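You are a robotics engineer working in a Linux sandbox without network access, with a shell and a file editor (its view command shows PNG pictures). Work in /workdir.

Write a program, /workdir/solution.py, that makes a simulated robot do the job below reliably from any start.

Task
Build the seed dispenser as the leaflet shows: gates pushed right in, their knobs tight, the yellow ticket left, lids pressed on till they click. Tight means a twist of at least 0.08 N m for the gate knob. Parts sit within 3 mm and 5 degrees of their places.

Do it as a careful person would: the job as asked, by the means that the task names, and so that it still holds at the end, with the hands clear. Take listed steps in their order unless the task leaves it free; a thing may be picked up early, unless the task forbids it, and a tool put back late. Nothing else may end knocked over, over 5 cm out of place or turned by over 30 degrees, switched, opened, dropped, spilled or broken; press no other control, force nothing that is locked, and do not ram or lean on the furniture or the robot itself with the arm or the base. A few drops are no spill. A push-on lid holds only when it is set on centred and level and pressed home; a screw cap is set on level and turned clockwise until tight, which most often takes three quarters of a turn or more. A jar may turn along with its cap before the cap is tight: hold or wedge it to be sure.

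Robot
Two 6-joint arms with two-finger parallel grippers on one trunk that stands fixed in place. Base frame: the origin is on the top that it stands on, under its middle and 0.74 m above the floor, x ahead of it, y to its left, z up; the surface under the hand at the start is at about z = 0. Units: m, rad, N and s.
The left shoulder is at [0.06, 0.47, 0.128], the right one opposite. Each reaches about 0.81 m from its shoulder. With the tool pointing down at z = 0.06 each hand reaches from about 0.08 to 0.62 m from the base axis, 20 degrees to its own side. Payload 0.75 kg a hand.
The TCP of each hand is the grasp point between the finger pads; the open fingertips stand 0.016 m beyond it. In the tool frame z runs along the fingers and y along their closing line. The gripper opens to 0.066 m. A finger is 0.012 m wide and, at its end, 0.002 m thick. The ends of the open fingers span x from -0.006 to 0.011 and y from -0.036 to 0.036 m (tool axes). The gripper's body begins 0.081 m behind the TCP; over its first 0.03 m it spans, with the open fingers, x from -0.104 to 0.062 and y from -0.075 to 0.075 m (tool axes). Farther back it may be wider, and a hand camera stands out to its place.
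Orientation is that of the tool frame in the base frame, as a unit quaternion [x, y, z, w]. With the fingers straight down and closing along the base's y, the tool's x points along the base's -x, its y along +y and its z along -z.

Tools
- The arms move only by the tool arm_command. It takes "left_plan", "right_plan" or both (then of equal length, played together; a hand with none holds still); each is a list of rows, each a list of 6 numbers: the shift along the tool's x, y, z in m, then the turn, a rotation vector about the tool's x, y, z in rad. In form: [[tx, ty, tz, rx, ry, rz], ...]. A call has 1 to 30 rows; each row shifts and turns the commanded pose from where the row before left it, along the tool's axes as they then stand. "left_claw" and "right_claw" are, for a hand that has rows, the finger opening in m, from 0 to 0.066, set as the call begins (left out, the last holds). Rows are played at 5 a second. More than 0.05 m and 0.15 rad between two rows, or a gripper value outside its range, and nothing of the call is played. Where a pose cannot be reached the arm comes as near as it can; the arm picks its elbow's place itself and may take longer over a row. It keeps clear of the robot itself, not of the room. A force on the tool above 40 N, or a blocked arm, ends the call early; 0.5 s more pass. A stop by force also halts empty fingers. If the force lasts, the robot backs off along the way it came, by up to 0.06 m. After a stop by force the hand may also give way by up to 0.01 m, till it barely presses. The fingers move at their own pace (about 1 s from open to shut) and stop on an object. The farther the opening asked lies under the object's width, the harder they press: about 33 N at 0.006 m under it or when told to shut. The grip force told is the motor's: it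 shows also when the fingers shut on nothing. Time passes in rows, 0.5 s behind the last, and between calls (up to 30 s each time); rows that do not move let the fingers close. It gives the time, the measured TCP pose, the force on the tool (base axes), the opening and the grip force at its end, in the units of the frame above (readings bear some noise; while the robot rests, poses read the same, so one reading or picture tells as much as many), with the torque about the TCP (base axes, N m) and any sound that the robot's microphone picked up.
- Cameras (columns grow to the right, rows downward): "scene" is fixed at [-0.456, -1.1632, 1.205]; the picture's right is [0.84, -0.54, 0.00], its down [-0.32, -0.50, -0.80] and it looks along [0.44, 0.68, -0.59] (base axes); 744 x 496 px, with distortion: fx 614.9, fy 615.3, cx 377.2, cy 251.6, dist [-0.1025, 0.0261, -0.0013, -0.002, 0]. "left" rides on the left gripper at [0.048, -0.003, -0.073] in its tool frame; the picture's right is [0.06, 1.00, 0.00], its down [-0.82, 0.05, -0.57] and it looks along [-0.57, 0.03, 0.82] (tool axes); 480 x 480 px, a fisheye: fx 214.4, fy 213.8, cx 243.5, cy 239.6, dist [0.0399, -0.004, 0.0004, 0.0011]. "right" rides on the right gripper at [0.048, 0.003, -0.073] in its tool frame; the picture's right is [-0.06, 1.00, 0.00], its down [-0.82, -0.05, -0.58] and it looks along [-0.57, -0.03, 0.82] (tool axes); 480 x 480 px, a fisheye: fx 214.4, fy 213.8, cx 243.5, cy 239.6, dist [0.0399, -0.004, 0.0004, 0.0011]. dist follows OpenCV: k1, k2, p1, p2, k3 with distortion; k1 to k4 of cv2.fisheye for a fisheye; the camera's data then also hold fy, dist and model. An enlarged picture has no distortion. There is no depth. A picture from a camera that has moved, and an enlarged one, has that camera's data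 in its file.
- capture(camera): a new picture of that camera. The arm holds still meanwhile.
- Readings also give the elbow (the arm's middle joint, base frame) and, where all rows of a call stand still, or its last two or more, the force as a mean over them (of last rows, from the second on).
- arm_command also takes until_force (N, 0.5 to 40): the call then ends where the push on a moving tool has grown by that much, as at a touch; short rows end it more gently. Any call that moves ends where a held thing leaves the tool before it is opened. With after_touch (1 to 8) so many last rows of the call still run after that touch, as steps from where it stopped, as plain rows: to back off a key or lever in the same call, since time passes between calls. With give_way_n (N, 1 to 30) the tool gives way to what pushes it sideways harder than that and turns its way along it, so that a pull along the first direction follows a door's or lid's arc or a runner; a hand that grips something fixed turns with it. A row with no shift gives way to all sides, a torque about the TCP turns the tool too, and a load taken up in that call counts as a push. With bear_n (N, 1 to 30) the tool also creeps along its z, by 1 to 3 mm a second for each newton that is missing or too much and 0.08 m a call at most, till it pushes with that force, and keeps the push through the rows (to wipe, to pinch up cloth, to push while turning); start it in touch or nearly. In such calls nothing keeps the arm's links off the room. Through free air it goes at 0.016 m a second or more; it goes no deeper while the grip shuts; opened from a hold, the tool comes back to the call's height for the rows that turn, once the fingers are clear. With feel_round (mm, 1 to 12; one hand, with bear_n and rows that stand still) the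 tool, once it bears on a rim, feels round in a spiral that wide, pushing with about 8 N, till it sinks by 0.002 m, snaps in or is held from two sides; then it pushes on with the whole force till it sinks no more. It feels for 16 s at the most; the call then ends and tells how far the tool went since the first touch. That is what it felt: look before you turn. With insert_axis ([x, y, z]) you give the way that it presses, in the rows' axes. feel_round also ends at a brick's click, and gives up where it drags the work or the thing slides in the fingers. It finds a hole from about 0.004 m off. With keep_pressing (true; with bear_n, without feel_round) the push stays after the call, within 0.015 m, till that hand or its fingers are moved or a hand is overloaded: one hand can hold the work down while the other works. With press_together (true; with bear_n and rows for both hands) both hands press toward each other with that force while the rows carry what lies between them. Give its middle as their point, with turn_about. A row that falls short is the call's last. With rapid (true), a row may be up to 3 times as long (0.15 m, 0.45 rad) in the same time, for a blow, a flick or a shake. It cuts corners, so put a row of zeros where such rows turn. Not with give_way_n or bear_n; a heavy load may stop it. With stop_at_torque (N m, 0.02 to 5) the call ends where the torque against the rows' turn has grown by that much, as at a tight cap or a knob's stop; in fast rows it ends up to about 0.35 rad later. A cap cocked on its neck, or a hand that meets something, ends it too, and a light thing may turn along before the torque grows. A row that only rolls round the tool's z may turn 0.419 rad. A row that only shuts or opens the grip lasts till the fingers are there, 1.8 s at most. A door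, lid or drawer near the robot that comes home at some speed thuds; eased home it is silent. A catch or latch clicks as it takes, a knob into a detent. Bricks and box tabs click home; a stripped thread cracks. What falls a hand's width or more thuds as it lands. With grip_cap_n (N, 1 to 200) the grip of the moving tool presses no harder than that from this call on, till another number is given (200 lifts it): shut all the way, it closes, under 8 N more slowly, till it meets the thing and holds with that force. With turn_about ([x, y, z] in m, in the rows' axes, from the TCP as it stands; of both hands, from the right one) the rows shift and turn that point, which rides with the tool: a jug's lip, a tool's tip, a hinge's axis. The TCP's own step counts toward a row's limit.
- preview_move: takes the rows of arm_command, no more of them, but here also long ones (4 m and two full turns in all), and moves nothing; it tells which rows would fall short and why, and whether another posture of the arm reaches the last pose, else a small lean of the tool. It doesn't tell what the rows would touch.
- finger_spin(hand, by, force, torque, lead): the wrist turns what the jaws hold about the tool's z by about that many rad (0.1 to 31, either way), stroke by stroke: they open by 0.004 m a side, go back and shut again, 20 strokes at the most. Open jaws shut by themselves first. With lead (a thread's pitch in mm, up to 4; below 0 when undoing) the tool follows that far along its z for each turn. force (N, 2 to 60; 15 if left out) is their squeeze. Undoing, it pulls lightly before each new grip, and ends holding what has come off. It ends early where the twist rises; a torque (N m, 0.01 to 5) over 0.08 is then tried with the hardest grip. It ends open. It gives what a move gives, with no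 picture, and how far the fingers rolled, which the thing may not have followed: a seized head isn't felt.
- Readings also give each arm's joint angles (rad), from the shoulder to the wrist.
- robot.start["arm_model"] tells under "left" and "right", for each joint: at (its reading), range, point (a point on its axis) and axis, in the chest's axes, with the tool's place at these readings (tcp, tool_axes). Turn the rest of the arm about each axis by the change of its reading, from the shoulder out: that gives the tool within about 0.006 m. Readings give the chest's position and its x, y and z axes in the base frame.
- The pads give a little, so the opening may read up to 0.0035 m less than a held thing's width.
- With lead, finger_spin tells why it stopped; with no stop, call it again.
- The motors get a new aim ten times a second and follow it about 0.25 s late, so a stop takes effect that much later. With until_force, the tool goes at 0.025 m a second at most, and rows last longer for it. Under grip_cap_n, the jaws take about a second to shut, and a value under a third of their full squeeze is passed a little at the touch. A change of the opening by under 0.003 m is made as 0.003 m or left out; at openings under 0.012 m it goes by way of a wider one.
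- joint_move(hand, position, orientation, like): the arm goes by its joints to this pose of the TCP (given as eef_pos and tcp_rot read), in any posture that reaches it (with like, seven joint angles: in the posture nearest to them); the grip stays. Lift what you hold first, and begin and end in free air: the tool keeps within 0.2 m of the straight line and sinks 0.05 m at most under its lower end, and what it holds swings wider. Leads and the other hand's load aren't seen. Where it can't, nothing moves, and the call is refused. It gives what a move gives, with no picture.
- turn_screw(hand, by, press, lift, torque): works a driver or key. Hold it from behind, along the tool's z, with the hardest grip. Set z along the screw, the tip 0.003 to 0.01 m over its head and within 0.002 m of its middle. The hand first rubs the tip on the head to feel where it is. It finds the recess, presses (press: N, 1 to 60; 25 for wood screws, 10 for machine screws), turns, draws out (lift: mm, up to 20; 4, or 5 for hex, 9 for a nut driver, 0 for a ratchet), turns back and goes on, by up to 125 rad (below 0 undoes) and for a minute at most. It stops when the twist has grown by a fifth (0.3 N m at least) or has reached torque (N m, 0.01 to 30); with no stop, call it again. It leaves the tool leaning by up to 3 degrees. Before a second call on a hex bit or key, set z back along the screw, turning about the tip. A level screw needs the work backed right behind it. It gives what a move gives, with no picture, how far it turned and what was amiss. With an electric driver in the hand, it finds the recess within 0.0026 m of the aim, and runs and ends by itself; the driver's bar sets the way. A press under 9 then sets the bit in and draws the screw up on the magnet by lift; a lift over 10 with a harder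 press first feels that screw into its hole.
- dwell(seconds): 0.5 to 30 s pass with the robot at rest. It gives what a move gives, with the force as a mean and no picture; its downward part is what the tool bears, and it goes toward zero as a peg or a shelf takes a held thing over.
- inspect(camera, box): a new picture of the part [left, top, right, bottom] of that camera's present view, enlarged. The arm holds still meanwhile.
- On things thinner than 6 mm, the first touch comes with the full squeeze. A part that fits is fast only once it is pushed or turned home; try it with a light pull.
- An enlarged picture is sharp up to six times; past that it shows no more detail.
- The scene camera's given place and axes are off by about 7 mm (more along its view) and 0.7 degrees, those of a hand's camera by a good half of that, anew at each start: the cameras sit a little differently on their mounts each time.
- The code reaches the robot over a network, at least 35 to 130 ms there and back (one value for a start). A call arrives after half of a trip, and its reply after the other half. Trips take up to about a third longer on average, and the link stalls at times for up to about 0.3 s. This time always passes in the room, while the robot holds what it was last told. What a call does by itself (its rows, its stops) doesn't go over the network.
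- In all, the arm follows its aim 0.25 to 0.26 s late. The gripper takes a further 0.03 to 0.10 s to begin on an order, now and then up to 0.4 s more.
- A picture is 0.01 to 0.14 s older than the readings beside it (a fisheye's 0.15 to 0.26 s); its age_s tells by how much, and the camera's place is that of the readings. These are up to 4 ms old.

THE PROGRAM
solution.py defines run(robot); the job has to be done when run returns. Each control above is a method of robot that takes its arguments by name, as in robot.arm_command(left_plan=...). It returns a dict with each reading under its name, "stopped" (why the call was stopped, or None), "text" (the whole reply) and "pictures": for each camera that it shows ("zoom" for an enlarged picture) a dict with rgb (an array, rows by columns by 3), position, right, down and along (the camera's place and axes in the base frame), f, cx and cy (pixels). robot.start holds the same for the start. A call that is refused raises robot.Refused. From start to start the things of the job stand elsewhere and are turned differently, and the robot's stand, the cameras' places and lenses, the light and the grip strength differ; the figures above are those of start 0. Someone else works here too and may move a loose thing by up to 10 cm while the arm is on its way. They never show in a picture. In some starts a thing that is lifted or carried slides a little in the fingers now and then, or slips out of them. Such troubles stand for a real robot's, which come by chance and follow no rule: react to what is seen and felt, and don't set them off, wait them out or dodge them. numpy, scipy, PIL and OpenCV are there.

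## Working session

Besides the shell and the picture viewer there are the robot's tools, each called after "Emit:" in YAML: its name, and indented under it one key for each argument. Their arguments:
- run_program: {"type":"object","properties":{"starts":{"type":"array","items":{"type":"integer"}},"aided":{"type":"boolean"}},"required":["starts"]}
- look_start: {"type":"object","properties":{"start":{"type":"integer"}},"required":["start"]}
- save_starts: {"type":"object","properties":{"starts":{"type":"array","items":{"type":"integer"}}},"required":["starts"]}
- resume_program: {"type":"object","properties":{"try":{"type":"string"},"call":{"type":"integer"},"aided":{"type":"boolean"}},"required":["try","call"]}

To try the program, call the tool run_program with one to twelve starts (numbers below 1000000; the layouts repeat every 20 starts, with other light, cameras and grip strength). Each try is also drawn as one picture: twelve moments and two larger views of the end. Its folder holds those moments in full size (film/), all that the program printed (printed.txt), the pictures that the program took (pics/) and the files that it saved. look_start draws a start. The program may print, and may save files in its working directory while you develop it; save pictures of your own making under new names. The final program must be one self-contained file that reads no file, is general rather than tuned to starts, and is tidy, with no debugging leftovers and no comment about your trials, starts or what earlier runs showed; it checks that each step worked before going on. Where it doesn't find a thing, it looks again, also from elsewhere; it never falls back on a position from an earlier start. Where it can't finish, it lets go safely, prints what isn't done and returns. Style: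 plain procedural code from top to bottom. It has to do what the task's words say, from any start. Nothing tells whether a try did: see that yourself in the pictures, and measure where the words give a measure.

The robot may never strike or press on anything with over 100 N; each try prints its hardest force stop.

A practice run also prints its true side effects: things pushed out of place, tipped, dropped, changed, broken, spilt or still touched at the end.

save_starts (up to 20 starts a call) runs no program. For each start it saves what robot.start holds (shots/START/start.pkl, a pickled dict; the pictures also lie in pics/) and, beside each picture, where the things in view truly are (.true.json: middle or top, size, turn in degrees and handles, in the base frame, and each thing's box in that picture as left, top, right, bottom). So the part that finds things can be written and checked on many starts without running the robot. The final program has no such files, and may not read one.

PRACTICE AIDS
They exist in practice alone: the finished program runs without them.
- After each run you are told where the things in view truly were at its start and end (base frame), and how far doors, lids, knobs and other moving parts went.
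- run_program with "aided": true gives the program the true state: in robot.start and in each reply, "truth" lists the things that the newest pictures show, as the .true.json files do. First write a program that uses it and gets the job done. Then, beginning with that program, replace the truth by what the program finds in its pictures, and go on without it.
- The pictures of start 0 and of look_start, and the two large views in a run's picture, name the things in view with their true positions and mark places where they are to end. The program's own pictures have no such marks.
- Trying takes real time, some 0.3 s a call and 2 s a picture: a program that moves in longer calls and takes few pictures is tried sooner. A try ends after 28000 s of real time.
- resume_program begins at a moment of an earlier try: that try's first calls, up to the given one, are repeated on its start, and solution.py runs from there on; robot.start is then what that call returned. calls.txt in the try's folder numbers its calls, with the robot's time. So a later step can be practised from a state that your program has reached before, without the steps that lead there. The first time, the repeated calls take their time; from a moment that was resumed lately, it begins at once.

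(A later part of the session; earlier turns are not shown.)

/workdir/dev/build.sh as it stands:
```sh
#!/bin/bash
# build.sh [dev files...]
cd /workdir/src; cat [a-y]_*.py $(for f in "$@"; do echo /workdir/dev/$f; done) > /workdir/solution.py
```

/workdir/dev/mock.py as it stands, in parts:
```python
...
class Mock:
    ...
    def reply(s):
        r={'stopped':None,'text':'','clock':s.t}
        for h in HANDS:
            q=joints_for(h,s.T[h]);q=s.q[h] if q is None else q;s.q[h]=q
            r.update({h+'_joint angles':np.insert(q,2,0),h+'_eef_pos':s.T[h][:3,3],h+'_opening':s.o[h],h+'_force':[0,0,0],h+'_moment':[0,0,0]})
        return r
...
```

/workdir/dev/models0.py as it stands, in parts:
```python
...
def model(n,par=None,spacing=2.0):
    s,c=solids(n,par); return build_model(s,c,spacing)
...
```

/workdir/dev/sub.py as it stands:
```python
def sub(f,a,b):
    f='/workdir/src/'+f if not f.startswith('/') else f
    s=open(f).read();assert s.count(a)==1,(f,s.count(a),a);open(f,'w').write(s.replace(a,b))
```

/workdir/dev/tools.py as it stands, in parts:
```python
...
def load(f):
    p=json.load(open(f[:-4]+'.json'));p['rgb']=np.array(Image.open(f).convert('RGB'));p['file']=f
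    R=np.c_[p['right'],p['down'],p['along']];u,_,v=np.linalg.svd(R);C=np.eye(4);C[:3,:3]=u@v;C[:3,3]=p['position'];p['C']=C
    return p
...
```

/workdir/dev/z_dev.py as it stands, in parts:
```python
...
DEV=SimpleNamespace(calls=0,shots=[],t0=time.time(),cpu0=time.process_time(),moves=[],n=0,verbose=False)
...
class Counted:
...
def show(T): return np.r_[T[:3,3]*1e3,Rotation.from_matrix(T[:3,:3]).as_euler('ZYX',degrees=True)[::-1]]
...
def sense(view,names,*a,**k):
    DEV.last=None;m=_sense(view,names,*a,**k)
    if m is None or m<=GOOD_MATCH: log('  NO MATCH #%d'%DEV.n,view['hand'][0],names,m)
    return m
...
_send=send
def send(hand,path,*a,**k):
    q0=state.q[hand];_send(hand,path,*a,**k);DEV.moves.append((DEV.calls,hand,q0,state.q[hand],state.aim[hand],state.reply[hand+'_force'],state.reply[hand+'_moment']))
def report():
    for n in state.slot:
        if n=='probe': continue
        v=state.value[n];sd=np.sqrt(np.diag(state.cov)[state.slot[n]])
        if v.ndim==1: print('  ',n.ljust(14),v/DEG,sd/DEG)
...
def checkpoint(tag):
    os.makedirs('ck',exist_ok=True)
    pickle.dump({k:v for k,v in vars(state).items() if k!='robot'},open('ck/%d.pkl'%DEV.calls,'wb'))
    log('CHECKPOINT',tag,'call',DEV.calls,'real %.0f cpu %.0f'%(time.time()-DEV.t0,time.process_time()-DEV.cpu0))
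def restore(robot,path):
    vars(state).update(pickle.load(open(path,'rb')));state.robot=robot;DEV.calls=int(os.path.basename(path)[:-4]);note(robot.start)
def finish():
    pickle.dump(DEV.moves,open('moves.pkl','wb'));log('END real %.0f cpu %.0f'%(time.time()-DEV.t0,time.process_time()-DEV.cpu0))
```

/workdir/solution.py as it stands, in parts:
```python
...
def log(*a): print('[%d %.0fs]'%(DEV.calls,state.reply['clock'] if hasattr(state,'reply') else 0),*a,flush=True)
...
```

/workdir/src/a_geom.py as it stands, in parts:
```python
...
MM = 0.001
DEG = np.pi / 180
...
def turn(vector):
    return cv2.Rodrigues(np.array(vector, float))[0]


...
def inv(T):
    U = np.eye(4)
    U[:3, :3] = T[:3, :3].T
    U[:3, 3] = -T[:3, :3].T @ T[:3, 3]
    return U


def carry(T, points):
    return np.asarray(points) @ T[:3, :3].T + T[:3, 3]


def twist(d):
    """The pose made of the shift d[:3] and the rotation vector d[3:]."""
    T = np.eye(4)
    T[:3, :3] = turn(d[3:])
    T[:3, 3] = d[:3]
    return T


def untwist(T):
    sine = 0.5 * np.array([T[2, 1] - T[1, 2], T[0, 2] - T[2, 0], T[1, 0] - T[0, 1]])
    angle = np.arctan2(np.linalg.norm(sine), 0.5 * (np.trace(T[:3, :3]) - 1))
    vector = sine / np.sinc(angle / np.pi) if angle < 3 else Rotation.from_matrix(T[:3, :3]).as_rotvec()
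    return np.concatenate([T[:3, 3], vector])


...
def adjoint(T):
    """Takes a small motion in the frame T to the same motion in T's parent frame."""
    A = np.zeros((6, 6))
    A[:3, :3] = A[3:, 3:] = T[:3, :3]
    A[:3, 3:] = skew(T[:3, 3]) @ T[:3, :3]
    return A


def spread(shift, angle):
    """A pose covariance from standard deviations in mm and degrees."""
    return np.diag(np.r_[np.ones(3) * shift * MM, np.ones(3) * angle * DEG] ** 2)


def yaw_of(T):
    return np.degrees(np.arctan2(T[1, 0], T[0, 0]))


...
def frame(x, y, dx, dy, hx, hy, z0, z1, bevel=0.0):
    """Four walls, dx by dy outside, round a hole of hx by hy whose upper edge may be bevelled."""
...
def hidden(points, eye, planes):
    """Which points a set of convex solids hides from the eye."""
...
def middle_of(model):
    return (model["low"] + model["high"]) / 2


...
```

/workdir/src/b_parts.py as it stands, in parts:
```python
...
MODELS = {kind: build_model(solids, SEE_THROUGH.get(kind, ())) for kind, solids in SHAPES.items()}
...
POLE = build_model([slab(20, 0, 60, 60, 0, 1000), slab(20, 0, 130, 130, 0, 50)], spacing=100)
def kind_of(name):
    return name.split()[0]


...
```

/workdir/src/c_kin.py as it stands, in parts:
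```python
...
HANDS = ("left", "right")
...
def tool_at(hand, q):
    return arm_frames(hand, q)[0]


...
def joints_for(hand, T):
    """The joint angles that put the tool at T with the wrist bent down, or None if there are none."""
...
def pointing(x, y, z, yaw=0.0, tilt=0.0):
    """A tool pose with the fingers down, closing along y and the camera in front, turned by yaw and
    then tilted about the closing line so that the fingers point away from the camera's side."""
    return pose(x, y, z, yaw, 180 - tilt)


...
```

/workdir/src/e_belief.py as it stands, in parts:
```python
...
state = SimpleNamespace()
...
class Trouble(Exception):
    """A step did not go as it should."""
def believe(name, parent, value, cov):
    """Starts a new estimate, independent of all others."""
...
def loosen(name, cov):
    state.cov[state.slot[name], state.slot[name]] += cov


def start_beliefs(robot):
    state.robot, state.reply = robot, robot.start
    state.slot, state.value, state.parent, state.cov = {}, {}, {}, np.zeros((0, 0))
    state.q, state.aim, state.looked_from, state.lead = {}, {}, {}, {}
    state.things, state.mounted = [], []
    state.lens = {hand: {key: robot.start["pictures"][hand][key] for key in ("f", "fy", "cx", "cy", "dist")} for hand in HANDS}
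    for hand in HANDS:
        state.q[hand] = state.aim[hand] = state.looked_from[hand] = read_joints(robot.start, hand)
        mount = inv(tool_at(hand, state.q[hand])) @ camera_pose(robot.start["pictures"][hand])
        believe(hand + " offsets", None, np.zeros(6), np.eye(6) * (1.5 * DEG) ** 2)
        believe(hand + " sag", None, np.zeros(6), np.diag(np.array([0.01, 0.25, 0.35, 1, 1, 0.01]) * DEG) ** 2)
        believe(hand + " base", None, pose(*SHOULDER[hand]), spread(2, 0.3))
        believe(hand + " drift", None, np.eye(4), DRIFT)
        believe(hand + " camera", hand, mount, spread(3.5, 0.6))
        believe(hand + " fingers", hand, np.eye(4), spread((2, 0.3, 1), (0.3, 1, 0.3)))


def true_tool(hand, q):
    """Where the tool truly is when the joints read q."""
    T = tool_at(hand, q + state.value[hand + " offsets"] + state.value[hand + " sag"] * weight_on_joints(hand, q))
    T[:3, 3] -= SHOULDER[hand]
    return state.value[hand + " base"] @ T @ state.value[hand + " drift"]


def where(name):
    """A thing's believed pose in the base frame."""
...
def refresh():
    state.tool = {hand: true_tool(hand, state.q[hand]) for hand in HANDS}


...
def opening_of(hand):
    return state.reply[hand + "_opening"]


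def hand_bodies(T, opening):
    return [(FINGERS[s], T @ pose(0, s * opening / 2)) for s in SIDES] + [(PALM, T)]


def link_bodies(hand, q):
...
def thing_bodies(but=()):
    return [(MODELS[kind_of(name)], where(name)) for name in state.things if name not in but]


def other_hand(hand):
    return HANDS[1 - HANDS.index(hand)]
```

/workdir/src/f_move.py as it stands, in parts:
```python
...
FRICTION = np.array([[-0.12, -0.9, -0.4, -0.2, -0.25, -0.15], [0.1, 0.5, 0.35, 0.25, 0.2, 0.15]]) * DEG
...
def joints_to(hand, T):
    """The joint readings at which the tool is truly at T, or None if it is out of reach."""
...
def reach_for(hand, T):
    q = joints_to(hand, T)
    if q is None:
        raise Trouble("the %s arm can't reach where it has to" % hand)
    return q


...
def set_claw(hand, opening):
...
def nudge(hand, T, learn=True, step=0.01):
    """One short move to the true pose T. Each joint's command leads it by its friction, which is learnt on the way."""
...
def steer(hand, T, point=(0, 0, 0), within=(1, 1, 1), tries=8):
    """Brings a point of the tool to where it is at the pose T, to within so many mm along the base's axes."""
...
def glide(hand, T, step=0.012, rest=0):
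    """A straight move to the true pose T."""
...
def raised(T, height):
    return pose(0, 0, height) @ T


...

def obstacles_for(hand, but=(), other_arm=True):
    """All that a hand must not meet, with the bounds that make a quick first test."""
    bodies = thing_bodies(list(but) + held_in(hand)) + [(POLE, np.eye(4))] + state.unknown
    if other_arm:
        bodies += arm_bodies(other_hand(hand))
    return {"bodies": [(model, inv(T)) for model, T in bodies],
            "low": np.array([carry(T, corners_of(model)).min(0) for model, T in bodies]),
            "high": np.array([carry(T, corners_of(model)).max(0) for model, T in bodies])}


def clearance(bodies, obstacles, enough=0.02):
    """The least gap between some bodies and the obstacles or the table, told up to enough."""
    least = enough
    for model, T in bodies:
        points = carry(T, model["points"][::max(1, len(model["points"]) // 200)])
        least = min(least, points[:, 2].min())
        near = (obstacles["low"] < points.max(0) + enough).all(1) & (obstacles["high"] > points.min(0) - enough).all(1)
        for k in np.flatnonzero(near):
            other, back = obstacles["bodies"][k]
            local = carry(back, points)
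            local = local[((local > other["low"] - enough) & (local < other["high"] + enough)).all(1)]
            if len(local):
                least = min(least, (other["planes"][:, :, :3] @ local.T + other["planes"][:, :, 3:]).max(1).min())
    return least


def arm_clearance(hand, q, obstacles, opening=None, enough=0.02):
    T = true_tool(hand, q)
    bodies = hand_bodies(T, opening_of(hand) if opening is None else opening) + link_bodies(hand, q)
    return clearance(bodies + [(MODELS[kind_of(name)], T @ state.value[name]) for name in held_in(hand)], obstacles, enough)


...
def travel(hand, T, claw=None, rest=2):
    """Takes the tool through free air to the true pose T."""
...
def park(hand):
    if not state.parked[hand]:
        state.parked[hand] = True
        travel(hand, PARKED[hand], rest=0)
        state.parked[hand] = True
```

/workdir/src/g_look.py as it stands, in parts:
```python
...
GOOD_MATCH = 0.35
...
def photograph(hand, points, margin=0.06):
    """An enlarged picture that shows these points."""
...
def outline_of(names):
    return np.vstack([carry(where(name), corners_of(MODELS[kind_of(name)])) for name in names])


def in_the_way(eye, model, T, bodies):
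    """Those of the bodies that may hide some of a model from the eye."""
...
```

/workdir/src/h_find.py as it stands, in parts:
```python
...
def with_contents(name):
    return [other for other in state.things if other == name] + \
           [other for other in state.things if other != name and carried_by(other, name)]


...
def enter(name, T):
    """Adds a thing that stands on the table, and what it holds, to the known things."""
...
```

```bash
cd /workdir; cat runs/008_start1/solution.py | tail -50; grep -E "^(still|up20|bear|press|down|side|lat|[a-z]+[0-9]*) [0-9.]+ \[" runs/008_start1/printed.txt | tail -45; python -c "
import pickle;L=pickle.load(open('/workdir/runs/008_start1/log.pkl','rb'));print(len(L));print(L[-5])"
```

```text
    P=[tool_at(h,qa+(qb-qa)*i/n) for i in range(n+1)]
    return [untwist(inv(a)@b).tolist() for a,b in zip(P,P[1:])]
def goq(h,q,tag='',still=0,**k):
    rr=rows_q(h,S[h],q)+[[0]*6]*still
    for i in range(0,len(rr),30): r=S['robot'].arm_command(**{h+'_plan':rr[i:i+30]},**k)
    S[h]=q.copy();S['r']=r;LOG.append(dict(h=h,cmd=q.copy(),r=r,tag=tag))
    if r['stopped']: print('STOP',tag,r['text'])
    return r
def go(h,T,tag='',**k):
    q=joints_for(h,T)
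    if q is None: print('no ik',tag);return None
    return goq(h,q,tag,**k)
def shot(h,box=(110,60,380,300)):
    LOG[-1]['p']=S['robot'].inspect(camera=h,box=list(box))['pictures']['zoom']
def show(tag,r,h='left'): print(tag,r['clock'],r[h+'_eef_pos'],r[h+'_force'],r[h+'_moment'],r['stopped'])
def run(robot):
    S['robot']=robot;rng=np.random.default_rng(0)
    for h in HANDS: S[h]=read_joints(robot.start,h)
    go('right',pointing(.3,-.4,.26))
    h='left'
    for T in (pointing(.40,.12,.16,0,15),pointing(.38,.10,.30,0,35)):
        q0=joints_for(h,T);goq(h,q0,'home',still=3);shot(h)
        for a in list(np.arange(1,9)*.25)+list(2-np.arange(1,17)*.25)+list(-2+np.arange(1,9)*.25):
            goq(h,q0+a*DEG*np.array([1,-1,1,1,1,1]),'tri')
        for j in range(6):
            for s in(1,-1):
                goq(h,q0+s*4*DEG*np.eye(6)[j],'out');goq(h,q0,'j%d%+d'%(j,s),still=3);shot(h)
    for i in range(24):
        T=pointing(rng.uniform(.28,.45),rng.uniform(0,.3),rng.uniform(.17,.3),rng.uniform(-90,20),rng.uniform(0,30))
        if go(h,T,'rand',still=3): shot(h,(70,40,420,330))
    # outside views of the left gripper
    go('right',pointing(.25,-.2,.3,90,60));go('right',pointing(.25,-.13,.27,90,75))
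    for yaw,claw in((0,.066),(0,.004),(-90,.066),(-90,.004)):
        go('left',pointing(.25,.2,.2,yaw),'ext',left_claw=claw,still=6);shot('right',(150,90,330,270))
    go('right',pointing(.25,-.2,.3,90,60));go('right',pointing(.3,-.4,.26))
    # touching the foot's floor
    go(h,pointing(.42,.105,.2),left_claw=0.0);show('above',go(h,pointing(.42,.105,.05),still=3))
    show('touch',robot.arm_command(left_plan=[[0,0,.004,0,0,0]]*10,until_force=5))
    show('still',robot.arm_command(left_plan=[[0]*6]*4))
    for i in range(5): show('press2',robot.arm_command(left_plan=[[0,0,.002,0,0,0]]))
    for i in range(6): show('side2',robot.arm_command(left_plan=[[0,.002,0,0,0,0]]))
    for i in range(8): show('up3',robot.arm_command(left_plan=[[0,0,-.003,0,0,0]]))
    show('up20',robot.arm_command(left_plan=[[0,0,-.01,0,0,0]]*2))
    r=robot.arm_command(left_plan=[[0,0,.004,0,0,0]]*14,until_force=15);show('touch15',r);print(r['text'])
    show('still',robot.arm_command(left_plan=[[0]*6]*4))
    show('up20',robot.arm_command(left_plan=[[0,0,-.01,0,0,0]]*2))
    r=robot.arm_command(left_plan=[[0]*6]*15,bear_n=6);show('bear',r);print(r['text'][:300])
    show('still',robot.arm_command(left_plan=[[0]*6]*4))
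    show('up20',robot.arm_command(left_plan=[[0,0,-.01,0,0,0]]*2))
    pickle.dump(LOG,open('log.pkl','wb'))
above 206.5 [0.4205, 0.104, 0.055] [-1.0, 1.3, 1.4] [-0.01, 0.05, 0.03] None
touch 209.0 [0.4203, 0.1039, 0.0269] [-1.0, 1.5, -0.6] [-0.09, -0.05, 0.04] stopped in row 9 (left hand): the force on the tool changed by as much as was asked; the commanded pose now lies on the row's line, as far along as the tool got
still 210.3 [0.4201, 0.1044, 0.0269] [0.9, -1.3, 1.4] [-0.08, -0.05, 0.03] None
press2 211.1 [0.4201, 0.1044, 0.0269] [-0.3, -0.1, 1.2] [-0.05, 0.03, 0.05] None
press2 211.8 [0.4201, 0.1044, 0.0269] [0.6, -0.2, 3.9] [0.06, 0.1, 0.02] None
press2 212.6 [0.4201, 0.1044, 0.0269] [0.1, 1.3, 6.8] [0.08, 0.21, -0.02] None
press2 213.3 [0.4201, 0.1044, 0.0269] [-0.3, 1.7, 9.4] [0.15, 0.21, -0.01] None
press2 214.1 [0.4206, 0.1039, 0.0269] [-1.6, 2.0, 13.4] [0.16, 0.3, -0.05] None
side2 214.8 [0.4206, 0.1038, 0.0269] [0.2, 0.8, 12.3] [0.14, 0.24, 0.0] None
side2 215.6 [0.4205, 0.1039, 0.0269] [2.1, -2.7, 10.6] [0.09, 0.15, 0.0] None
side2 216.3 [0.4205, 0.1039, 0.0269] [3.0, -4.8, 10.3] [0.11, 0.14, 0.03] None
side2 217.1 [0.4205, 0.1039, 0.027] [4.4, -6.8, 9.0] [0.09, 0.13, 0.04] None
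side2 217.8 [0.4203, 0.105, 0.027] [5.8, -8.4, 9.5] [0.06, 0.11, 0.06] None
side2 218.6 [0.4195, 0.1062, 0.0269] [6.2, -8.6, 9.0] [0.02, 0.14, 0.04] None
up3 219.4 [0.4193, 0.1067, 0.0269] [5.1, -6.4, 7.0] [-0.08, -0.07, 0.02] None
up3 220.1 [0.4182, 0.1086, 0.027] [3.3, -5.2, 5.7] [-0.14, -0.08, 0.06] None
up3 220.9 [0.4177, 0.1112, 0.0268] [1.8, -3.5, 1.7] [-0.24, -0.13, 0.02] None
up3 221.6 [0.4177, 0.1135, 0.0269] [2.2, -1.7, 0.3] [-0.12, -0.04, 0.0] None
up3 222.4 [0.4178, 0.1167, 0.0269] [-0.6, 0.1, -1.5] [-0.1, -0.02, 0.02] None
up3 223.1 [0.4168, 0.1174, 0.0272] [1.0, -0.7, -2.1] [-0.1, -0.04, 0.0] None
up3 223.9 [0.4161, 0.1181, 0.0278] [-0.4, 0.1, -3.2] [-0.08, -0.04, 0.05] None
up3 224.6 [0.4157, 0.1187, 0.0289] [0.7, -1.4, -3.3] [-0.13, -0.02, -0.03] None
up20 225.6 [0.4161, 0.1182, 0.048] [0.3, -0.1, -3.0] [-0.1, -0.04, 0.03] None
touch15 228.8 [0.4196, 0.1153, 0.0269] [-1.4, 0.9, 0.0] [-0.11, -0.06, -0.01] stopped in row 13 (left hand): the force on the tool changed by as much as was asked; the commanded pose now lies on the row's line, as far along as the tool got
still 230.1 [0.4195, 0.1155, 0.0268] [3.6, -4.0, 1.9] [0.01, 0.09, -0.02] None
up20 231.1 [0.4163, 0.1187, 0.0351] [-0.3, -0.4, -3.4] [-0.1, -0.07, -0.03] None
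bear 234.6 [0.4202, 0.1148, 0.0268] [-2.0, 1.8, 6.5] [-0.01, 0.01, -0.03] None
still 236.0 [0.4202, 0.1148, 0.0269] [-2.1, 1.5, 6.1] [0.04, 0.0, -0.05] None
up20 236.9 [0.4159, 0.1189, 0.0292] [0.2, 0.1, -3.2] [-0.11, -0.05, -0.01] None
145
{'h': 'left', 'cmd': array([ 9.57588978e-01, -9.14141294e-02,  1.77070157e+00,  7.08944319e-17,
        1.46230521e+00, -6.13207349e-01]), 'r': {'stopped': None, 'text': "clock: 194.5\nleft_eef_pos: [0.2497, 0.1996, 0.1981]\nleft_tcp_rot: [0.707, 0.708, 0.003, -0.001]\nleft_force: [0.4, -0.8, 0.0]\nleft_mean force: [0.89, -1.52, -0.25]\nleft_moment: [-0.01, -0.07, 0.01]\nleft_opening: 0.0036\nleft_gripper_force: 0.1\nleft_joint angles: [0.962, -0.087, 0.0, 1.773, -0.005, 1.459, -0.606]\nleft_elbow: [0.0791, 0.4431, 0.4321]\nright_eef_pos: [0.2487, -0.1315, 0.2729]\nright_tcp_rot: [0.561, -0.558, -0.43, -0.435]\nright_force: [0.4, -0.8, 0.4]\nright_mean force: [0.0, -0.71, 1.1]\nright_moment: [0.0, 0.0, 0.06]\nright_opening: 0.066\nright_gripper_force: 0.0\nright_joint angles: [0.658, -0.335, 0.0, 2.272, 1.539, 0.871, -1.848]\nright_elbow: [0.0259, -0.4959, 0.4309]\nleft joints allow a turn about the tool's z of: [2.443, -3.665]\nchest position: [-0.0002, 0.0002, 0.1279]\nchest axes: [[1.0, 0.0, 0.0], [0.0, 1.0, 0.0], [0.0, 0.0, 1.0]]", 'clock': 194.5, 'left_eef_pos': [0.2497, 0.1996, 0.1981], 'left_tcp_rot': [0.707, 0.708, 0.003, -0.001], 'left_force': [0.4, -0.8, 0.0], 'left_mean force': [0.89, -1.52, -0.25], 'left_moment': [-0.01, -0.07, 0.01], 'left_opening': 0.0036, 'left_gripper_force': 0.1, 'left_joint angles': [0.962, -0.087, 0.0, 1.773, -0.005, 1.459, -0.606], 'left_elbow': [0.0791, 0.4431, 0.4321], 'right_eef_pos': [0.2487, -0.1315, 0.2729], 'right_tcp_rot': [0.561, -0.558, -0.43, -0.435], 'right_force': [0.4, -0.8, 0.4], 'right_mean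 force': [0.0, -0.71, 1.1], 'right_moment': [0.0, 0.0, 0.06], 'right_opening': 0.066, 'right_gripper_force': 0.0, 'right_joint angles': [0.658, -0.335, 0.0, 2.272, 1.539, 0.871, -1.848], 'right_elbow': [0.0259, -0.4959, 0.4309], "left joints allow a turn about the tool's z of": [2.443, -3.665], 'chest position': [-0.0002, 0.0002, 0.1279], 'chest axes': [[1.0, 0.0, 0.0], [0.0, 1.0, 0.0], [0.0, 0.0, 1.0]], 'pictures': {}}, 'tag': 'ext', 'p': {'position': array([ 0.2465, -0.2146,  0.2454]), 'right': array([-0.9987,  0.0164,  0.0495]), 'down': array([ 0.0407, -0.3506,  0.9357]), 'along': array([0.0329, 0.9364, 0.3495]), 'f': 455.6, 'cx': 250.5, 'cy': 406.3, 'age_s': 0.18, 'rgb': array([[[111,  86,  66],
        [114,  89,  68],
        [117,  90,  70],
        ...,
        [  2,   0,   1],
        [  3,   1,   2],
        [  4,   2,   2]],

       [[110,  85,  65],
        [111,  85,  66],
        [113,  87,  68],
        ...,
        [  2,   0,   1],
        [  2,   0,   1],
        [  3,   1,   0]],

       [[114,  89,  71],
        [115,  89,  71],
        [116,  90,  72],
        ...,
        [  2,   1,   1],
        [  2,   0,   0],
        [  3,   2,   0]],

       ...,

       [[  4,   4,   4],
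        [  4,   4,   3],
        [  3,   3,   2],
        ...,
        [ 64,  73,  87],
        [ 63,  71,  86],
        [ 63,  72,  86]],

       [[  3,   3,   3],
        [  3,   3,   2],
        [  3,   2,   2],
        ...,
        [ 65,  73,  87],
        [ 64,  72,  87],
        [ 62,  72,  85]],

       [[  2,   1,   2],
        [  4,   3,   3],
        [  3,   2,   2],
        ...,
        [ 65,  73,  87],
        [ 65,  73,  88],
        [ 63,  72,  86]]], shape=(480, 480, 3), dtype=uint8)}}
```

```bash
cd /workdir; cat > src/i_plan.py <<'E'
# ---------------------------------------------------------------- the leaflet, and how to hold each part

# The steps in their order: the kind of part and its side (1 left, -1 right, 0 middle).
LEAFLET = [("panel", -1), ("panel", 1), ("pan", 0), ("grid", 0), ("bracket", 0)] + \
          [(kind, side) for kind in ("spout", "gate", "knob", "hopper", "pane", "ticket", "lid") for side in (-1, 1)]

# For each kind: what takes it, its place in that (mm), how deep it goes in (mm) and how hard it is pressed home (N).
SEATS = {"panel": ("foot", (0, 84, 12), 24, 12), "pan": ("foot", (0, 0, 12), 5, 2), "grid": ("pan", (0, 0, 2), 16, 3),
         "bracket": ("foot", (0, 0, 96), 28, 15), "spout": ("bracket", (0, 45, -4), 36, 10),
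         "gate": ("spout", (-22, 0, 39.6), 65, 10), "knob": ("gate", (-36, 0, 17), 10, 3),
         "hopper": ("spout", (0, 0, 49), 15, 12), "pane": ("hopper", (-22, 0, 40), 67, 0),
         "ticket": ("hopper", (-42.6, 0, 90.5), 13.5, 2), "lid": ("hopper", (0, 0, 108.5), 6.5, 25)}

# Where the pads may pinch each kind (x, y, z in mm), the hand's yaw there, the width held and the opening before.
GRIPS = {"panel": [(0, 0, 98, 0, 12, 30)],
         "pan": [(-48.9, 0, 12.5, -90, 2.2, 18), (48.9, 0, 12.5, -90, 2.2, 18)],
         "grid": [(0, 0, 8, 0, 46.4, 58), (-20, 0, 8, 0, 46.4, 58)],
         "bracket": [(0, 0, 23, 0, 52.6, 66)],
         "spout": [(0, 0, 57, 0, 49, 66), (0, 0, 57, -90, 49, 66)],
         "gate": [(-36, 0, 11, 0, 15.7, 30)],
         "knob": [(4, 0, 12, 0, 25, 42)],
         "hopper": [(0, 0, 103, 0, 58, 66)],
         "pane": [(0, 0, 57, -90, 3, 16)],
         "ticket": [(0, 0, 36, -90, 3, 16)],
         "lid": [(0, 0, 17, 0, 6.9, 24)]}
PINCH = pose(-0.004, 0, -0.011)
SAME_WHEN_TURNED = {"panel": 180, "pan": 180, "grid": 180, "pane": 180, "lid": 180, "knob": 30}


def seat_for(kind, side):
    holder, (x, y, z), depth, force = SEATS[kind]
    return SimpleNamespace(holder=state.mounted.get((holder, side)) or state.mounted[holder, 0],
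                           pose=pose(x * MM, side * y * MM, z * MM), depth=depth * MM, force=force,
                           out=np.array([-1, 0, 0] if kind == "gate" else [0, 0, 1]))


def short_of(seat, distance):
    """A part's pose when it still has that far to go into its seat."""
    return where(seat.holder) @ pose(*seat.out * distance) @ seat.pose


def grips_of(kind):
    """The ways to hold a kind of part, each with the tool's pose in the part's frame."""
    grips = []
    for rank, (x, y, z, yaw, width, opening) in enumerate(GRIPS[kind]):
        for flip in (0,) if kind == "knob" else (0, 180):
            for tilt in (0,) if kind == "knob" else (0, 10, 20, 30, 40, 50):
                grips.append(SimpleNamespace(tool=pointing(x * MM, y * MM, z * MM, yaw + flip, tilt) @ PINCH,
                                             width=width * MM, opening=opening * MM, cost=rank / 2 + (tilt / 25) ** 2))
    return grips


def turns_of(kind):
    return [pose(yaw=yaw) for yaw in range(0, 360, SAME_WHEN_TURNED.get(kind, 360))]


def backed(T, distance):
    return T @ pose(0, 0, -distance)


def strain(hand, poses, opening, obstacles):
    """How awkward it is for the empty hand to work at some tool poses; infinite where it can't."""
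    joints = [joints_to(hand, T) for T in poses]
    if any(q is None for q in joints):
        return np.inf
    worst = 0.0
    for T, q in zip(poses, joints):
        bodies = hand_bodies(T, opening)
        fingers, rest = clearance(bodies[:2], obstacles), clearance(bodies[2:] + link_bodies(hand, q), obstacles)
        if fingers < 0.001 or rest < 0.006:
            return np.inf
        worst = max(worst, 12 * max(0, 1.0 - q[2]) ** 2 + 100 * (0.02 - rest) + 300 * max(0, 0.004 - fingers)
                    + 0.1 * q[5] ** 2 + 6 * max(0, 0.7 - q[4]) ** 2 + 6 * max(0, abs(q[5]) - 2.4) ** 2)
    return worst


def strain_at(hand, T, grip, obstacles):
    """The strain of taking or leaving a part that stands at T."""
    return strain(hand, [T @ grip.tool, backed(T @ grip.tool, 0.025), backed(T @ grip.tool, 0.06),
                         raised(T @ grip.tool, 0.03)], grip.opening, obstacles)


def mounting_grips(hand, kind, seat):
    """The grips with which a hand can put a part into its seat, each with its cost."""
    obstacles, usable = obstacles_for(hand, other_arm=False), []
    rest = 0.019 if kind == "pane" else 0
    for grip in grips_of(kind):
        poses = [short_of(seat, d) @ grip.tool for d in (rest, seat.depth, seat.depth + 0.02)]
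        cost = grip.cost + strain(hand, poses + [backed(poses[0], 0.04)], grip.opening, obstacles)
        if cost < np.inf:
            usable.append((cost, grip))
    return usable


def best_take(hand, kind, T, grips, obstacles):
    """The cheapest way to take a part that stands at T: its cost, the grip, and the turn that leaves the part the same."""
    best = (np.inf, None, None)
    for cost, grip in sorted(grips, key=lambda g: g[0]):
        for turned in turns_of(kind) if cost < best[0] else ():
            total = cost + strain_at(hand, T @ turned, grip, obstacles)
            if total < best[0]:
                best = (total, grip, turned)
    return best


E
python - <<'E'
import sys;sys.path.insert(0,'/workdir/dev')
from sub import sub
sub('/workdir/src/e_belief.py','state.things, state.mounted = [], []','state.things, state.mounted = [], {("foot", 0): "foot"}')
sub('/workdir/src/f_move.py','''            other, back = obstacles["bodies"][k]
            local = carry(back, points)
            local = local[((local > other["low"] - enough) & (local < other["high"] + enough)).all(1)]
            if len(local):
                least = min(least, (other["planes"][:, :, :3] @ local.T + other["planes"][:, :, 3:]).max(1).min())
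    return least
''','''            other, back = obstacles["bodies"][k]
            least = min(least, gap_to(other, carry(back, points), enough),
                        gap_to(model, carry(inv(back @ T), some_points(other)), enough))
    return least
''')
sub('/workdir/src/f_move.py','''points = carry(T, model["points"][::max(1, len(model["points"]) // 200)])''','''points = carry(T, some_points(model))''')
sub('/workdir/src/f_move.py','''def clearance(bodies''','''def some_points(model):
    return model["points"][::max(1, len(model["points"]) // 200)]


def gap_to(model, points, enough):
    points = points[((points > model["low"] - enough) & (points < model["high"] + enough)).all(1)]
    return (model["planes"][:, :, :3] @ points.T + model["planes"][:, :, 3:]).max(1).min() if len(points) else enough


def clearance(bodies''')
E
cat >> dev/mock.py <<'E'
NAMES={'dispenser foot':'foot','bin bracket':'bracket','spill pan':'pan','spill grid':'grid','side panel':'panel','spout housing':'spout','slide gate':'gate','seed hopper':'hopper','hopper pane':'pane','chia price ticket':'ticket 1','flax price ticket':'ticket 2'}
def setup(n):
    r=Mock(n);start_beliefs(r);refresh();state.parked={h:False for h in HANDS};state.unknown=[];state.lead={h:FRICTION.copy() for h in HANDS}
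    tr=json.load(open('/workdir/shots/%d/pics/000_scene.true.json'%n))['things'];by={}
    for t in tr: by.setdefault(NAMES.get(t['name'],t['name']),[]).append(pose(t['centre'][0],t['centre'][1],0,t['yaw']+90))
    for k in('foot','pan','grid','bracket'): enter(k,by[k][0])
    for k,dx in(('spout',.005),('gate',0),('hopper',.0047)):
        for i,T in enumerate(by[k]): enter('%s %d'%(k,i+1),T@pose(dx))
    T=by['panel'][0].copy();T[:3,3]=(by['panel'][0][:3,3]+by['panel'][1][:3,3])/2;enter('block',T)
    enter('rack',by['ticket 1'][0]@pose(.06))
    g=min(by['gate'],key=lambda T:T[1,3])[:3,3]
    for i in(1,2): enter('lid %d'%i,pose(g[0]-.03,g[1]-.02-.08*i,0,0));enter('knob %d'%i,pose(g[0]-.05+.05*i-.05,g[1]-.27,0,0))
    for h in HANDS: park(h)
    return r
def mount_now(name,kind,side,seat):
    believe(name,seat.holder,seat.pose,spread(.3,.3));state.mounted[kind,side]=name
E
dev/build.sh; cat > /tmp/p.py <<'E'
import sys;sys.path.insert(0,'/workdir/dev')
from mock import *
def desc(g):
    if g is None: return '-'
    T=g.tool@inv(PINCH);return '%d/%d'%(round(np.degrees(np.arctan2(T[1,1],T[0,1]))-90+180)%360-180,round(np.degrees(np.arccos(-T[2,2]))))
for n in map(int,sys.argv[1:]):
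    try: setup(n)
    except Exception as e: print(n,'setup',repr(e));continue
    out=[];t=time.time()
    for kind,side in LEAFLET:
        seat=seat_for(kind,side);names=[x for x in state.things if kind_of(x)==kind and x not in state.mounted.values()]
        s=''
        for h in HANDS:
            G=mounting_grips(h,kind,seat);ob=obstacles_for(h,other_arm=False)
            b=min([(best_take(h,kind,where(x),G,ob),x) for x in names],key=lambda b:b[0][0])
            m=min(G,key=lambda g:g[0]) if G else (np.inf,None)
            if h=='left': nm=b[1]
            if G: s+=' %s[%s %.1f|%s %.1f]'%(h[0],desc(m[1]),m[0],desc(b[0][1]),b[0][0])
        out.append(kind+s);mount_now(nm,kind,side,seat)
    print(n,'%.0fs'%(time.time()-t),'; '.join(out))
E
python /tmp/p.py 0 1 2 3
```

```text
0 1s panel l[0/0 0.1|0/0 0.1] r[0/50 4.8|- inf]; panel l[0/0 0.0|0/0 0.0]; pan l[-90/0 0.4|-90/0 0.9]; grid l[0/40 5.1|- inf]; bracket l[0/0 0.1|0/0 0.1]; spout l[0/0 0.1|-90/20 2.1] r[90/40 4.8|- inf]; spout l[0/0 0.1|0/40 3.0]; gate l[0/0 0.1|0/0 0.9]; gate l[0/0 0.1|0/0 0.9]; knob l[0/0 0.1|- inf]; knob l[0/0 0.1|- inf]; hopper l[0/20 0.7|0/30 2.6]; hopper l[0/0 0.1|- inf]; pane l[-90/10 3.0|- inf]; pane l[-90/0 0.8|- inf]; ticket l[-90/10 0.4|- inf] r[90/50 4.9|90/50 5.4]; ticket l[-90/0 0.1|- inf]; lid l[0/20 0.9|0/20 2.0]; lid l[0/10 0.2|0/0 0.8]
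1 1s panel l[0/30 1.6|0/30 1.7] r[0/40 2.9|- inf]; panel l[0/0 0.0|0/0 0.1]; pan l[-90/0 0.4|-90/0 0.9]; grid l[0/40 5.1|- inf]; bracket l[0/10 0.2|0/10 0.3]; spout l[0/20 1.1|0/30 3.7] r[90/40 4.9|90/50 5.5]; spout l[0/0 0.1|- inf]; gate l[0/10 0.3|0/10 1.2] r[0/40 3.4|- inf]; gate l[0/0 0.1|0/10 1.3]; knob l[0/0 1.5|- inf]; knob l[0/0 0.1|- inf]; hopper l[0/40 2.8|- inf]; hopper l[0/20 0.7|- inf]; pane; pane l[-90/10 3.6|- inf]; ticket l[-90/30 1.6|- inf] r[90/50 4.8|90/50 5.3]; ticket l[-90/10 0.5|- inf]; lid l[0/40 3.1|0/30 6.1]; lid l[0/20 0.8|- inf]
2 1s panel l[0/30 1.6|0/20 1.6] r[0/40 2.8|- inf]; panel l[0/0 0.0|0/0 0.0]; pan l[-90/0 0.4|90/0 1.0]; grid l[0/40 5.1|- inf]; bracket l[0/10 0.2|0/10 0.4]; spout l[0/20 1.2|-90/20 3.2] r[90/40 4.0|90/40 4.4]; spout l[0/0 0.1|- inf]; gate l[0/10 0.3|0/10 1.3] r[0/40 3.5|- inf]; gate l[0/0 0.1|0/0 0.9]; knob l[0/0 1.6|- inf]; knob l[0/0 0.1|- inf]; hopper l[0/40 2.8|0/50 7.0]; hopper l[0/20 0.7|- inf]; pane; pane; ticket l[-90/30 1.7|- inf] r[90/50 4.4|90/50 4.9]; ticket l[-90/10 0.6|- inf]; lid l[0/40 3.0|0/30 6.3]; lid l[0/20 0.8|- inf]
3 1s panel l[0/30 1.7|0/30 1.8] r[0/40 2.9|- inf]; panel l[0/0 0.1|0/0 0.1]; pan l[-90/0 0.4|-90/0 0.9]; grid l[0/40 5.1|0/40 6.4]; bracket l[0/10 0.2|0/0 0.3]; spout l[0/20 1.2|0/30 2.9] r[90/50 5.1|90/50 5.5]; spout l[0/0 0.1|- inf]; gate l[0/10 0.3|0/10 1.3] r[0/40 3.1|- inf]; gate l[0/0 0.1|0/0 0.9]; knob l[0/0 1.5|- inf]; knob l[0/0 0.1|- inf]; hopper l[0/40 2.9|- inf]; hopper l[0/20 0.7|- inf]; pane; pane l[-90/10 2.9|- inf]; ticket l[-90/30 1.6|- inf] r[90/50 5.8|90/50 6.2]; ticket l[-90/10 0.4|- inf]; lid l[0/40 3.3|0/40 5.4]; lid l[0/20 0.8|0/20 3.2]
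```

```bash
cd /workdir; sed -i 's/(-20, 0, 8, 0, 46.4, 58)/(-30, 0, 8, 0, 46.4, 58)/' src/i_plan.py; dev/build.sh; cat > /tmp/p2.py <<'E'
import sys;sys.path.insert(0,'/workdir/dev')
from mock import *
setup(2)
for kind,side in LEAFLET:
    seat=seat_for(kind,side);nm=[x for x in state.things if kind_of(x)==kind and x not in state.mounted.values()][0]
    if kind=='pane':
        ob=obstacles_for('left',other_arm=False)
        for g in grips_of(kind)[:6]:
            for d in(.019,.067,.087):
                T=short_of(seat,d)@g.tool;q=joints_to('left',T);b=hand_bodies(T,g.opening)
                print(side,round(g.cost,1),d,None if q is None else q.round(2),round(clearance(b[:2],ob)*1e3,1),round(clearance(b[2:],ob)*1e3,1))
        break
    mount_now(nm,kind,side,seat)
E
python /tmp/p2.py
```

```text
-1 0.0 0.019 None 1.4 20.0
-1 0.0 0.067 None 20.0 20.0
-1 0.0 0.087 None 20.0 20.0
-1 0.2 0.019 None 1.1 20.0
-1 0.2 0.067 None 20.0 20.0
-1 0.2 0.087 None 20.0 20.0
-1 0.6 0.019 [ 0.8   0.52  0.72  0.24  1.64 -0.72] 0.7 20.0
-1 0.6 0.067 None 20.0 20.0
-1 0.6 0.087 None 20.0 20.0
-1 1.4 0.019 [ 0.75  0.38  1.    0.38  1.4  -0.82] 0.1 20.0
-1 1.4 0.067 [ 0.75  0.45  0.71  0.38  1.6  -0.74] 20.0 20.0
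-1 1.4 0.087 [ 0.75  0.53  0.51  0.38  1.72 -0.69] 20.0 20.0
-1 2.6 0.019 [ 0.7   0.28  1.21  0.56  1.21 -0.96] -0.1 20.0
-1 2.6 0.067 [ 0.7   0.32  1.    0.53  1.36 -0.86] 20.0 20.0
-1 2.6 0.087 [ 0.7   0.34  0.89  0.52  1.43 -0.82] 20.0 20.0
-1 4.0 0.019 [ 0.65  0.22  1.39  0.77  1.06 -1.15] -1.3 12.2
-1 4.0 0.067 [ 0.65  0.23  1.22  0.72  1.18 -1.03] 20.0 20.0
-1 4.0 0.087 [ 0.65  0.24  1.13  0.7   1.24 -0.97] 20.0 20.0
```

```bash
cd /workdir; sed -i 's/"pane": \[(0, 0, 57, -90, 3, 16)\]/"pane": [(0, 0, 57, -90, 3, 13)]/; s/rest = 0.019 if kind/rest = 0.021 if kind/' src/i_plan.py
cat > src/j_take.py <<'E'
# ---------------------------------------------------------------- taking and leaving parts

JUST_TAKEN = spread((1.5, 0.3, 1.5), (1, 2, 1))
SLIDING = spread((1, 0.1, 1), (0.3, 1.2, 0.3))
NUDGED = spread((0.7, 0.7, 0.01), (0.01, 0.01, 0.4))


def about_pinch(name, cov):
    """A covariance about the pinch point, in the tool's axes, told in the axes of the held part."""
    A = adjoint(inv(PINCH @ state.value[name]))
    return A @ cov @ A.T


def standing_on(name):
    """The thing on the table that carries a part, or the part itself."""
    return name if state.parent[name] in (None,) + HANDS else standing_on(state.parent[name])


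def look_at_loose(hand, name):
    """Tells whether a loose part stands about where it is believed to be, and learns its exact place."""
    base = standing_on(name)
    loosen(base, NUDGED)
    view = photograph(hand, outline_of(with_contents(base)), 0.1)
    match = sense(view, with_contents(base))
    if base != name and match and match > GOOD_MATCH:
        sense(view, [name])
    return bool(match and match > GOOD_MATCH)


def look_at_held(view, name):
    return sense(view, [name], spread(0.2, 0.25))


def close_on(hand, name, grip, turned):
    """Shuts the fingers on a part, which they draw to their middle and turn their way."""
    set_claw(hand, 0.0)
    if not -0.005 < opening_of(hand) - grip.width < 0.003:
        raise Trouble("the fingers missed the " + kind_of(name))
    off = untwist(PINCH @ inv(where(hand)) @ where(name) @ turned @ grip.tool @ inv(PINCH)) * [1, 0, 1, 0, 1, 0]
    state.value[name] = inv(PINCH) @ twist(off) @ PINCH @ inv(grip.tool)
    believe(name, hand, state.value[name], about_pinch(name, JUST_TAKEN))
    state.grip[hand] = grip


def take(hand, name, grip, turned):
    """Picks a loose part up and lifts it clear."""
    def goal():
        return where(name) @ turned @ grip.tool

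    park(other_hand(hand))
    travel(hand, backed(goal(), 0.06), claw=grip.opening)
    if not look_at_loose(hand, name):
        raise Trouble("the %s is not where it was" % kind_of(name))
    glide(hand, backed(goal(), 0.022), rest=2)
    if not look_at_loose(hand, name):
        raise Trouble("the %s is not where it was" % kind_of(name))
    nudge(hand, backed(goal(), 0.016))
    glide(hand, backed(goal(), 0.003), 0.006)
    steer(hand, goal(), within=(1, 1, 1), tries=4)
    close_on(hand, name, grip, turned)
    glide(hand, raised(where(hand), 0.035), 0.008, rest=2)
    match = look_at_held(photograph(hand, outline_of([name])), name)
    if not match or match < GOOD_MATCH:
        raise Trouble("the %s is not in the hand" % kind_of(name))


def relax(hand):
    """Takes the push off the arm, so that it doesn't spring when the fingers open."""
    send(hand, [state.q[hand] + FRICTION.mean(0)], 0.006)


def let_go(hand, name, holder, cov):
    believe(name, holder, inv(where(holder)) @ where(name), cov)
    set_claw(hand, state.grip[hand].opening)
    glide(hand, backed(where(hand), 0.04), 0.008, rest=2)


E
cat > src/k_fit.py <<'E'
# ---------------------------------------------------------------- fitting a held part into its seat

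STIFFNESS = 1400.0


def tool_for(name, seat, distance):
    return short_of(seat, distance) @ inv(state.value[name])


def offset_from(name, seat):
    """How far a part is from its seat: the distance still to go, the shift aside, and the turn."""
    d = untwist(inv(short_of(seat, 0)) @ where(name))
    return d[:3] @ seat.out, d[:3] - (d[:3] @ seat.out) * seat.out, d[3:]


def shown_share(eye, model, T, bodies):
    points = carry(T, some_points(model))
    clear = ~hidden(some_points(model), carry(inv(T), eye), model["opaque"])
    count = clear.sum()
    for other, U in in_the_way(eye, model, T, bodies):
        clear &= ~hidden(carry(inv(U), points), carry(inv(U), eye), other["opaque"])
    return clear.sum() / max(1, count)


def watch(hand, name, seat):
    """Takes the idle hand to where its camera shows a part go into its seat."""
    worker, model = other_hand(hand), MODELS[kind_of(name)]
    working = [reach_for(worker, tool_for(name, seat, d)) for d in (seat.depth + 0.005, 0.02)]
    busy = [body for q in working for body in hand_bodies(true_tool(worker, q), 0.066) + link_bodies(worker, q)]
    obstacles = obstacles_for(hand, extra=busy)
    T = short_of(seat, seat.depth)
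    target = carry(T, middle_of(model) * [1, 1, 0.5])
    choices = []
    for yaw in range(0, 121, 15):
        for tilt in (45, 60, 75, 88):
            for distance in (0.18, 0.24):
                tool = pointing(*target, yaw_of(T) + (yaw if hand == "right" else -yaw), tilt) @ pose(-0.045, 0, 0.073 - distance)
                q = joints_to(hand, tool)
                if q is not None and q[2] > 0.6:
                    choices.append((abs(yaw - 50) / 150 + abs(tilt - 62) / 150 + distance, q, tool))
    best = (np.inf, None)
    for cost, q, tool in sorted(choices, key=lambda c: c[0]):
        if cost < best[0] and arm_clearance(hand, q, obstacles, 0.066) > 0.018:
            eye = carry(tool, state.value[hand + " camera"][:3, 3])
            cost += 2 - shown_share(eye, model, T, thing_bodies([name]) + busy[:3]) \
                - shown_share(eye, MODELS[kind_of(seat.holder)], where(seat.holder), thing_bodies([name, seat.holder]))
            best = min(best, (cost, tool), key=lambda c: c[0])
    if best[1] is not None:
        travel(hand, best[1], claw=0.066)


def look_at_joint(name, seat):
    """Looks at a part and its seat with both cameras. Tells how well the part matched."""
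    built = [thing for thing in with_contents("foot") if thing != name]
    near = [seat.holder] + [thing for thing in with_contents(seat.holder) if thing not in (name, seat.holder)]
    matches = [0.0]
    for hand in HANDS:
        if not state.parked[hand]:
            view = photograph(hand, outline_of([name] + near))
            sense(view, built)
            if seat.holder != "foot":
                sense(view, near)
            matches.append(look_at_held(view, name) or 0.0)
    return max(matches)


def tip_of(name, seat):
    """The middle of the end of a held part that goes in first, in the tool frame."""
    return carry(state.value[name], np.where(seat.out < 0, MODELS[kind_of(name)]["high"], 0))


def line_up(hand, name, seat):
    loosen("foot", NUDGED)
    loosen(name, about_pinch(name, SLIDING))
    if look_at_joint(name, seat) < GOOD_MATCH:
        raise Trouble("the %s is not in the hand" % kind_of(name))
    glide(hand, tool_for(name, seat, seat.depth + 0.009), 0.006)
    nudge(hand, tool_for(name, seat, seat.depth + 0.006))
    send(hand, [state.aim[hand]])
    look_at_joint(name, seat)
    for height in (0.004, 0.0025):
        nudge(hand, tool_for(name, seat, seat.depth + height))
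    steer(hand, tool_for(name, seat, seat.depth + 0.002), tip_of(name, seat), (0.6, 0.6, 1.5), tries=5)


def feed(hand, name, seat):
    for distance in (0.0, -0.002, -0.005):
        nudge(hand, tool_for(name, seat, seat.depth + distance), learn=False)
    if offset_from(name, seat)[0] > seat.depth - 0.002:
        return False
    glide(hand, tool_for(name, seat, 0), 0.004)
    return True


def press(hand, seat, force):
    way = -where(seat.holder)[:3, :3] @ seat.out
    before = state.aim[hand]
    send(hand, [joints_for(hand, pose(*way * force / STIFFNESS) @ tool_at(hand, before))], 0.003, rest=1)


E
python - <<'E'
import sys;sys.path.insert(0,'/workdir/dev')
from sub import sub
sub('/workdir/src/f_move.py','def obstacles_for(hand, but=(), other_arm=True):','def obstacles_for(hand, but=(), other_arm=True, extra=()):')
sub('/workdir/src/f_move.py','[(POLE, np.eye(4))] + state.unknown','[(POLE, np.eye(4))] + state.unknown + list(extra)')
sub('/workdir/src/e_belief.py','state.q, state.aim, state.looked_from, state.lead = {}, {}, {}, {}','state.q, state.aim, state.looked_from, state.lead, state.grip = {}, {}, {}, {}, {}')
sub('/workdir/dev/z_dev.py','''    q0=state.q[hand];_send(hand,path,*a,**k);DEV.moves''','''    q0=state.q[hand];_send(hand,path,*a,**k)
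    if DEV.verbose:
        s=DEV.verbose
        if state.parent[s[0]]==hand: o=offset_from(*s);log('    mv go %.1f aside %s turn %s F %s M %s e %s op %.1f'%(o[0]*1e3,(o[1]*1e3).round(1),(o[2]/DEG).round(1),state.reply[hand+'_force'],state.reply[hand+'_moment'],((state.aim[hand]-state.q[hand])/DEG).round(1),opening_of(hand)*1e3))
    DEV.moves''')
E
cat > dev/exp3.py <<'E'
def run(robot):
    robot=Counted(robot);restore(robot,'/workdir/runs/010_start1/ck/76.pkl');state.grip={};state.mounted={("foot",0):"foot"}
    try:
        for kind,side in LEAFLET[:1]:
            hand='left';seat=seat_for(kind,side);names=[x for x in state.things if kind_of(x)==kind and x not in state.mounted.values()]
            G=mounting_grips(hand,kind,seat);ob=obstacles_for(hand,other_arm=False)
            (c,grip,turned),name=min([(best_take(hand,kind,where(x),G,ob),x) for x in names],key=lambda b:b[0][0])
            log('take',name,c);take(hand,name,grip,turned);log('opening',opening_of(hand),'in hand',show(state.value[name]@grip.tool))
            checkpoint('taken')
            travel(hand,tool_for(name,seat,seat.depth+.02));watch('right',name,seat);DEV.verbose=(name,seat)
            line_up(hand,name,seat);checkpoint('lined')
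            log('feed',feed(hand,name,seat));press(hand,seat,seat.force);look_at_joint(name,seat);log(offset_from(name,seat))
            relax(hand);let_go(hand,name,seat.holder,spread(1.5,1));look_at_joint(name,seat);log(offset_from(name,seat))
    except Exception: traceback.print_exc()
    finish()
E
dev/build.sh z_dev.py exp3.py; sed -n 74,79p runs/010_start1/calls.txt
```

```text
74 86.8 s inspect
75 87.3 s inspect
76 87.5 s inspect
77 91.7 s arm_command
78 91.8 s inspect
79 95.7 s arm_command
```

Emit:
resume_program:
  try: "010_start1"
  call: 76

```text
start 1: the program ran to its end; ended at 122 s after 19 calls; force stops 0; side effects: dsp panel0 is still touched; picture: runs/011_start1/film.png
truly, at the start (base frame, m): dispenser foot middle [0.421, 0.105, 0.018], turned -88.0 degrees; bin bracket middle [0.247, 0.308, 0.024], turned -114.0 degrees; spill pan middle [0.415, 0.282, 0.009], turned 0.0 degrees; spill grid middle [0.6, 0.226, 0.007], turned -109.0 degrees; side panel middle [0.451, 0.434, 0.062], turned -67.0 degrees; spout housing middle [0.361, -0.05, 0.032], turned -80.0 degrees; slide gate middle [0.273, 0.138, 0.014], turned -105.0 degrees; seed hopper middle [0.489, -0.049, 0.058], turned -91.0 degrees; hopper pane middle [0.449, -0.253, 0.037], turned -86.0 degrees; chia price ticket middle [0.37, -0.258, 0.029], turned -86.0 degrees; side panel middle [0.469, 0.39, 0.062], turned -67.0 degrees; spout housing middle [0.367, -0.147, 0.032], turned -98.0 degrees; slide gate middle [0.268, 0.064, 0.014], turned -90.0 degrees; seed hopper middle [0.469, -0.141, 0.058], turned -96.0 degrees; hopper pane middle [0.489, -0.25, 0.037], turned -86.0 degrees; flax price ticket middle [0.41, -0.256, 0.029], turned -86.0 degrees
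truly, at the end (base frame, m): dispenser foot middle [0.421, 0.105, 0.018], turned -88.0 degrees; bin bracket middle [0.247, 0.308, 0.024], turned -114.0 degrees; spill pan middle [0.415, 0.282, 0.009], turned 0.0 degrees; spill grid middle [0.6, 0.226, 0.007], turned -109.0 degrees; side panel middle [0.242, 0.419, 0.21], turned -90.0 degrees; spout housing middle [0.361, -0.05, 0.032], turned -80.0 degrees; slide gate middle [0.273, 0.138, 0.014], turned -105.0 degrees; seed hopper middle [0.489, -0.049, 0.058], turned -91.0 degrees; hopper pane middle [0.449, -0.253, 0.037], turned -86.0 degrees; chia price ticket middle [0.37, -0.258, 0.029], turned -86.0 degrees; side panel middle [0.469, 0.39, 0.062], turned -67.0 degrees; spout housing middle [0.367, -0.147, 0.032], turned -98.0 degrees; slide gate middle [0.268, 0.064, 0.014], turned -90.0 degrees; seed hopper middle [0.469, -0.141, 0.058], turned -96.0 degrees; hopper pane middle [0.489, -0.25, 0.037], turned -86.0 degrees; flax price ticket middle [0.41, -0.256, 0.029], turned -86.0 degrees
[76 88s] take panel 1 1.7343805309145537
[79 93s]   accept #1 l block m=0.73 n=792 d [-0.3  0.2  0.9  0.1 -0.1 -0.2] sd [2.4 2.6 1.2 0.4 0.4 0.7]
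[79 93s]   accept #2 l panel 1 m=0.85 n=293 d [-0.2  0.2 -0.2  0.1  0.1 -0. ] sd [0.6 0.6 0.4 1.2 1.2 0.5]
[81 95s]   accept #3 l block m=0.69 n=685 d [-0.  -0.2  0.  -0.  -0.1 -0.1] sd [0.9 0.9 0.5 0.2 0.2 0.5]
[81 95s]   accept #4 l panel 1 m=0.79 n=293 d [-0.  0. -0.  0.  0.  0.] sd [0.5 0.4 0.3 0.2 0.3 0.3]
[91 105s]   accept #5 l panel 1 m=0.75 n=314 d [-0.   0.3  0.4  0.1  0.2  0.2] sd [4.  1.8 1.8 1.  2.  1. ]
[91 105s] opening 0.0111 in hand [ 0.15 -0.01  1.09 -0.2   0.3  -0.11]
[91 105s] CHECKPOINT taken call 91 real 70 cpu 1
[95 122s]   accept #6 r foot m=0.59 n=1727 d [-0.4  1.9 -0.9  0.2  0.3  0. ] sd [3.3 3.1 3.2 0.5 0.6 0.7]
[95 122s]   NO MATCH #7 r ['panel 1'] None
Traceback (most recent call last):
  File "solution.py", line 1525, in run
    line_up(hand,name,seat);checkpoint('lined')
    ~~~~~~~^^^^^^^^^^^^^^^^
  File "solution.py", line 1420, in line_up
    raise Trouble("the %s is not in the hand" % kind_of(name))
<run_path>.Trouble: the panel is not in the hand
[95 122s] END real 86 cpu 1
```

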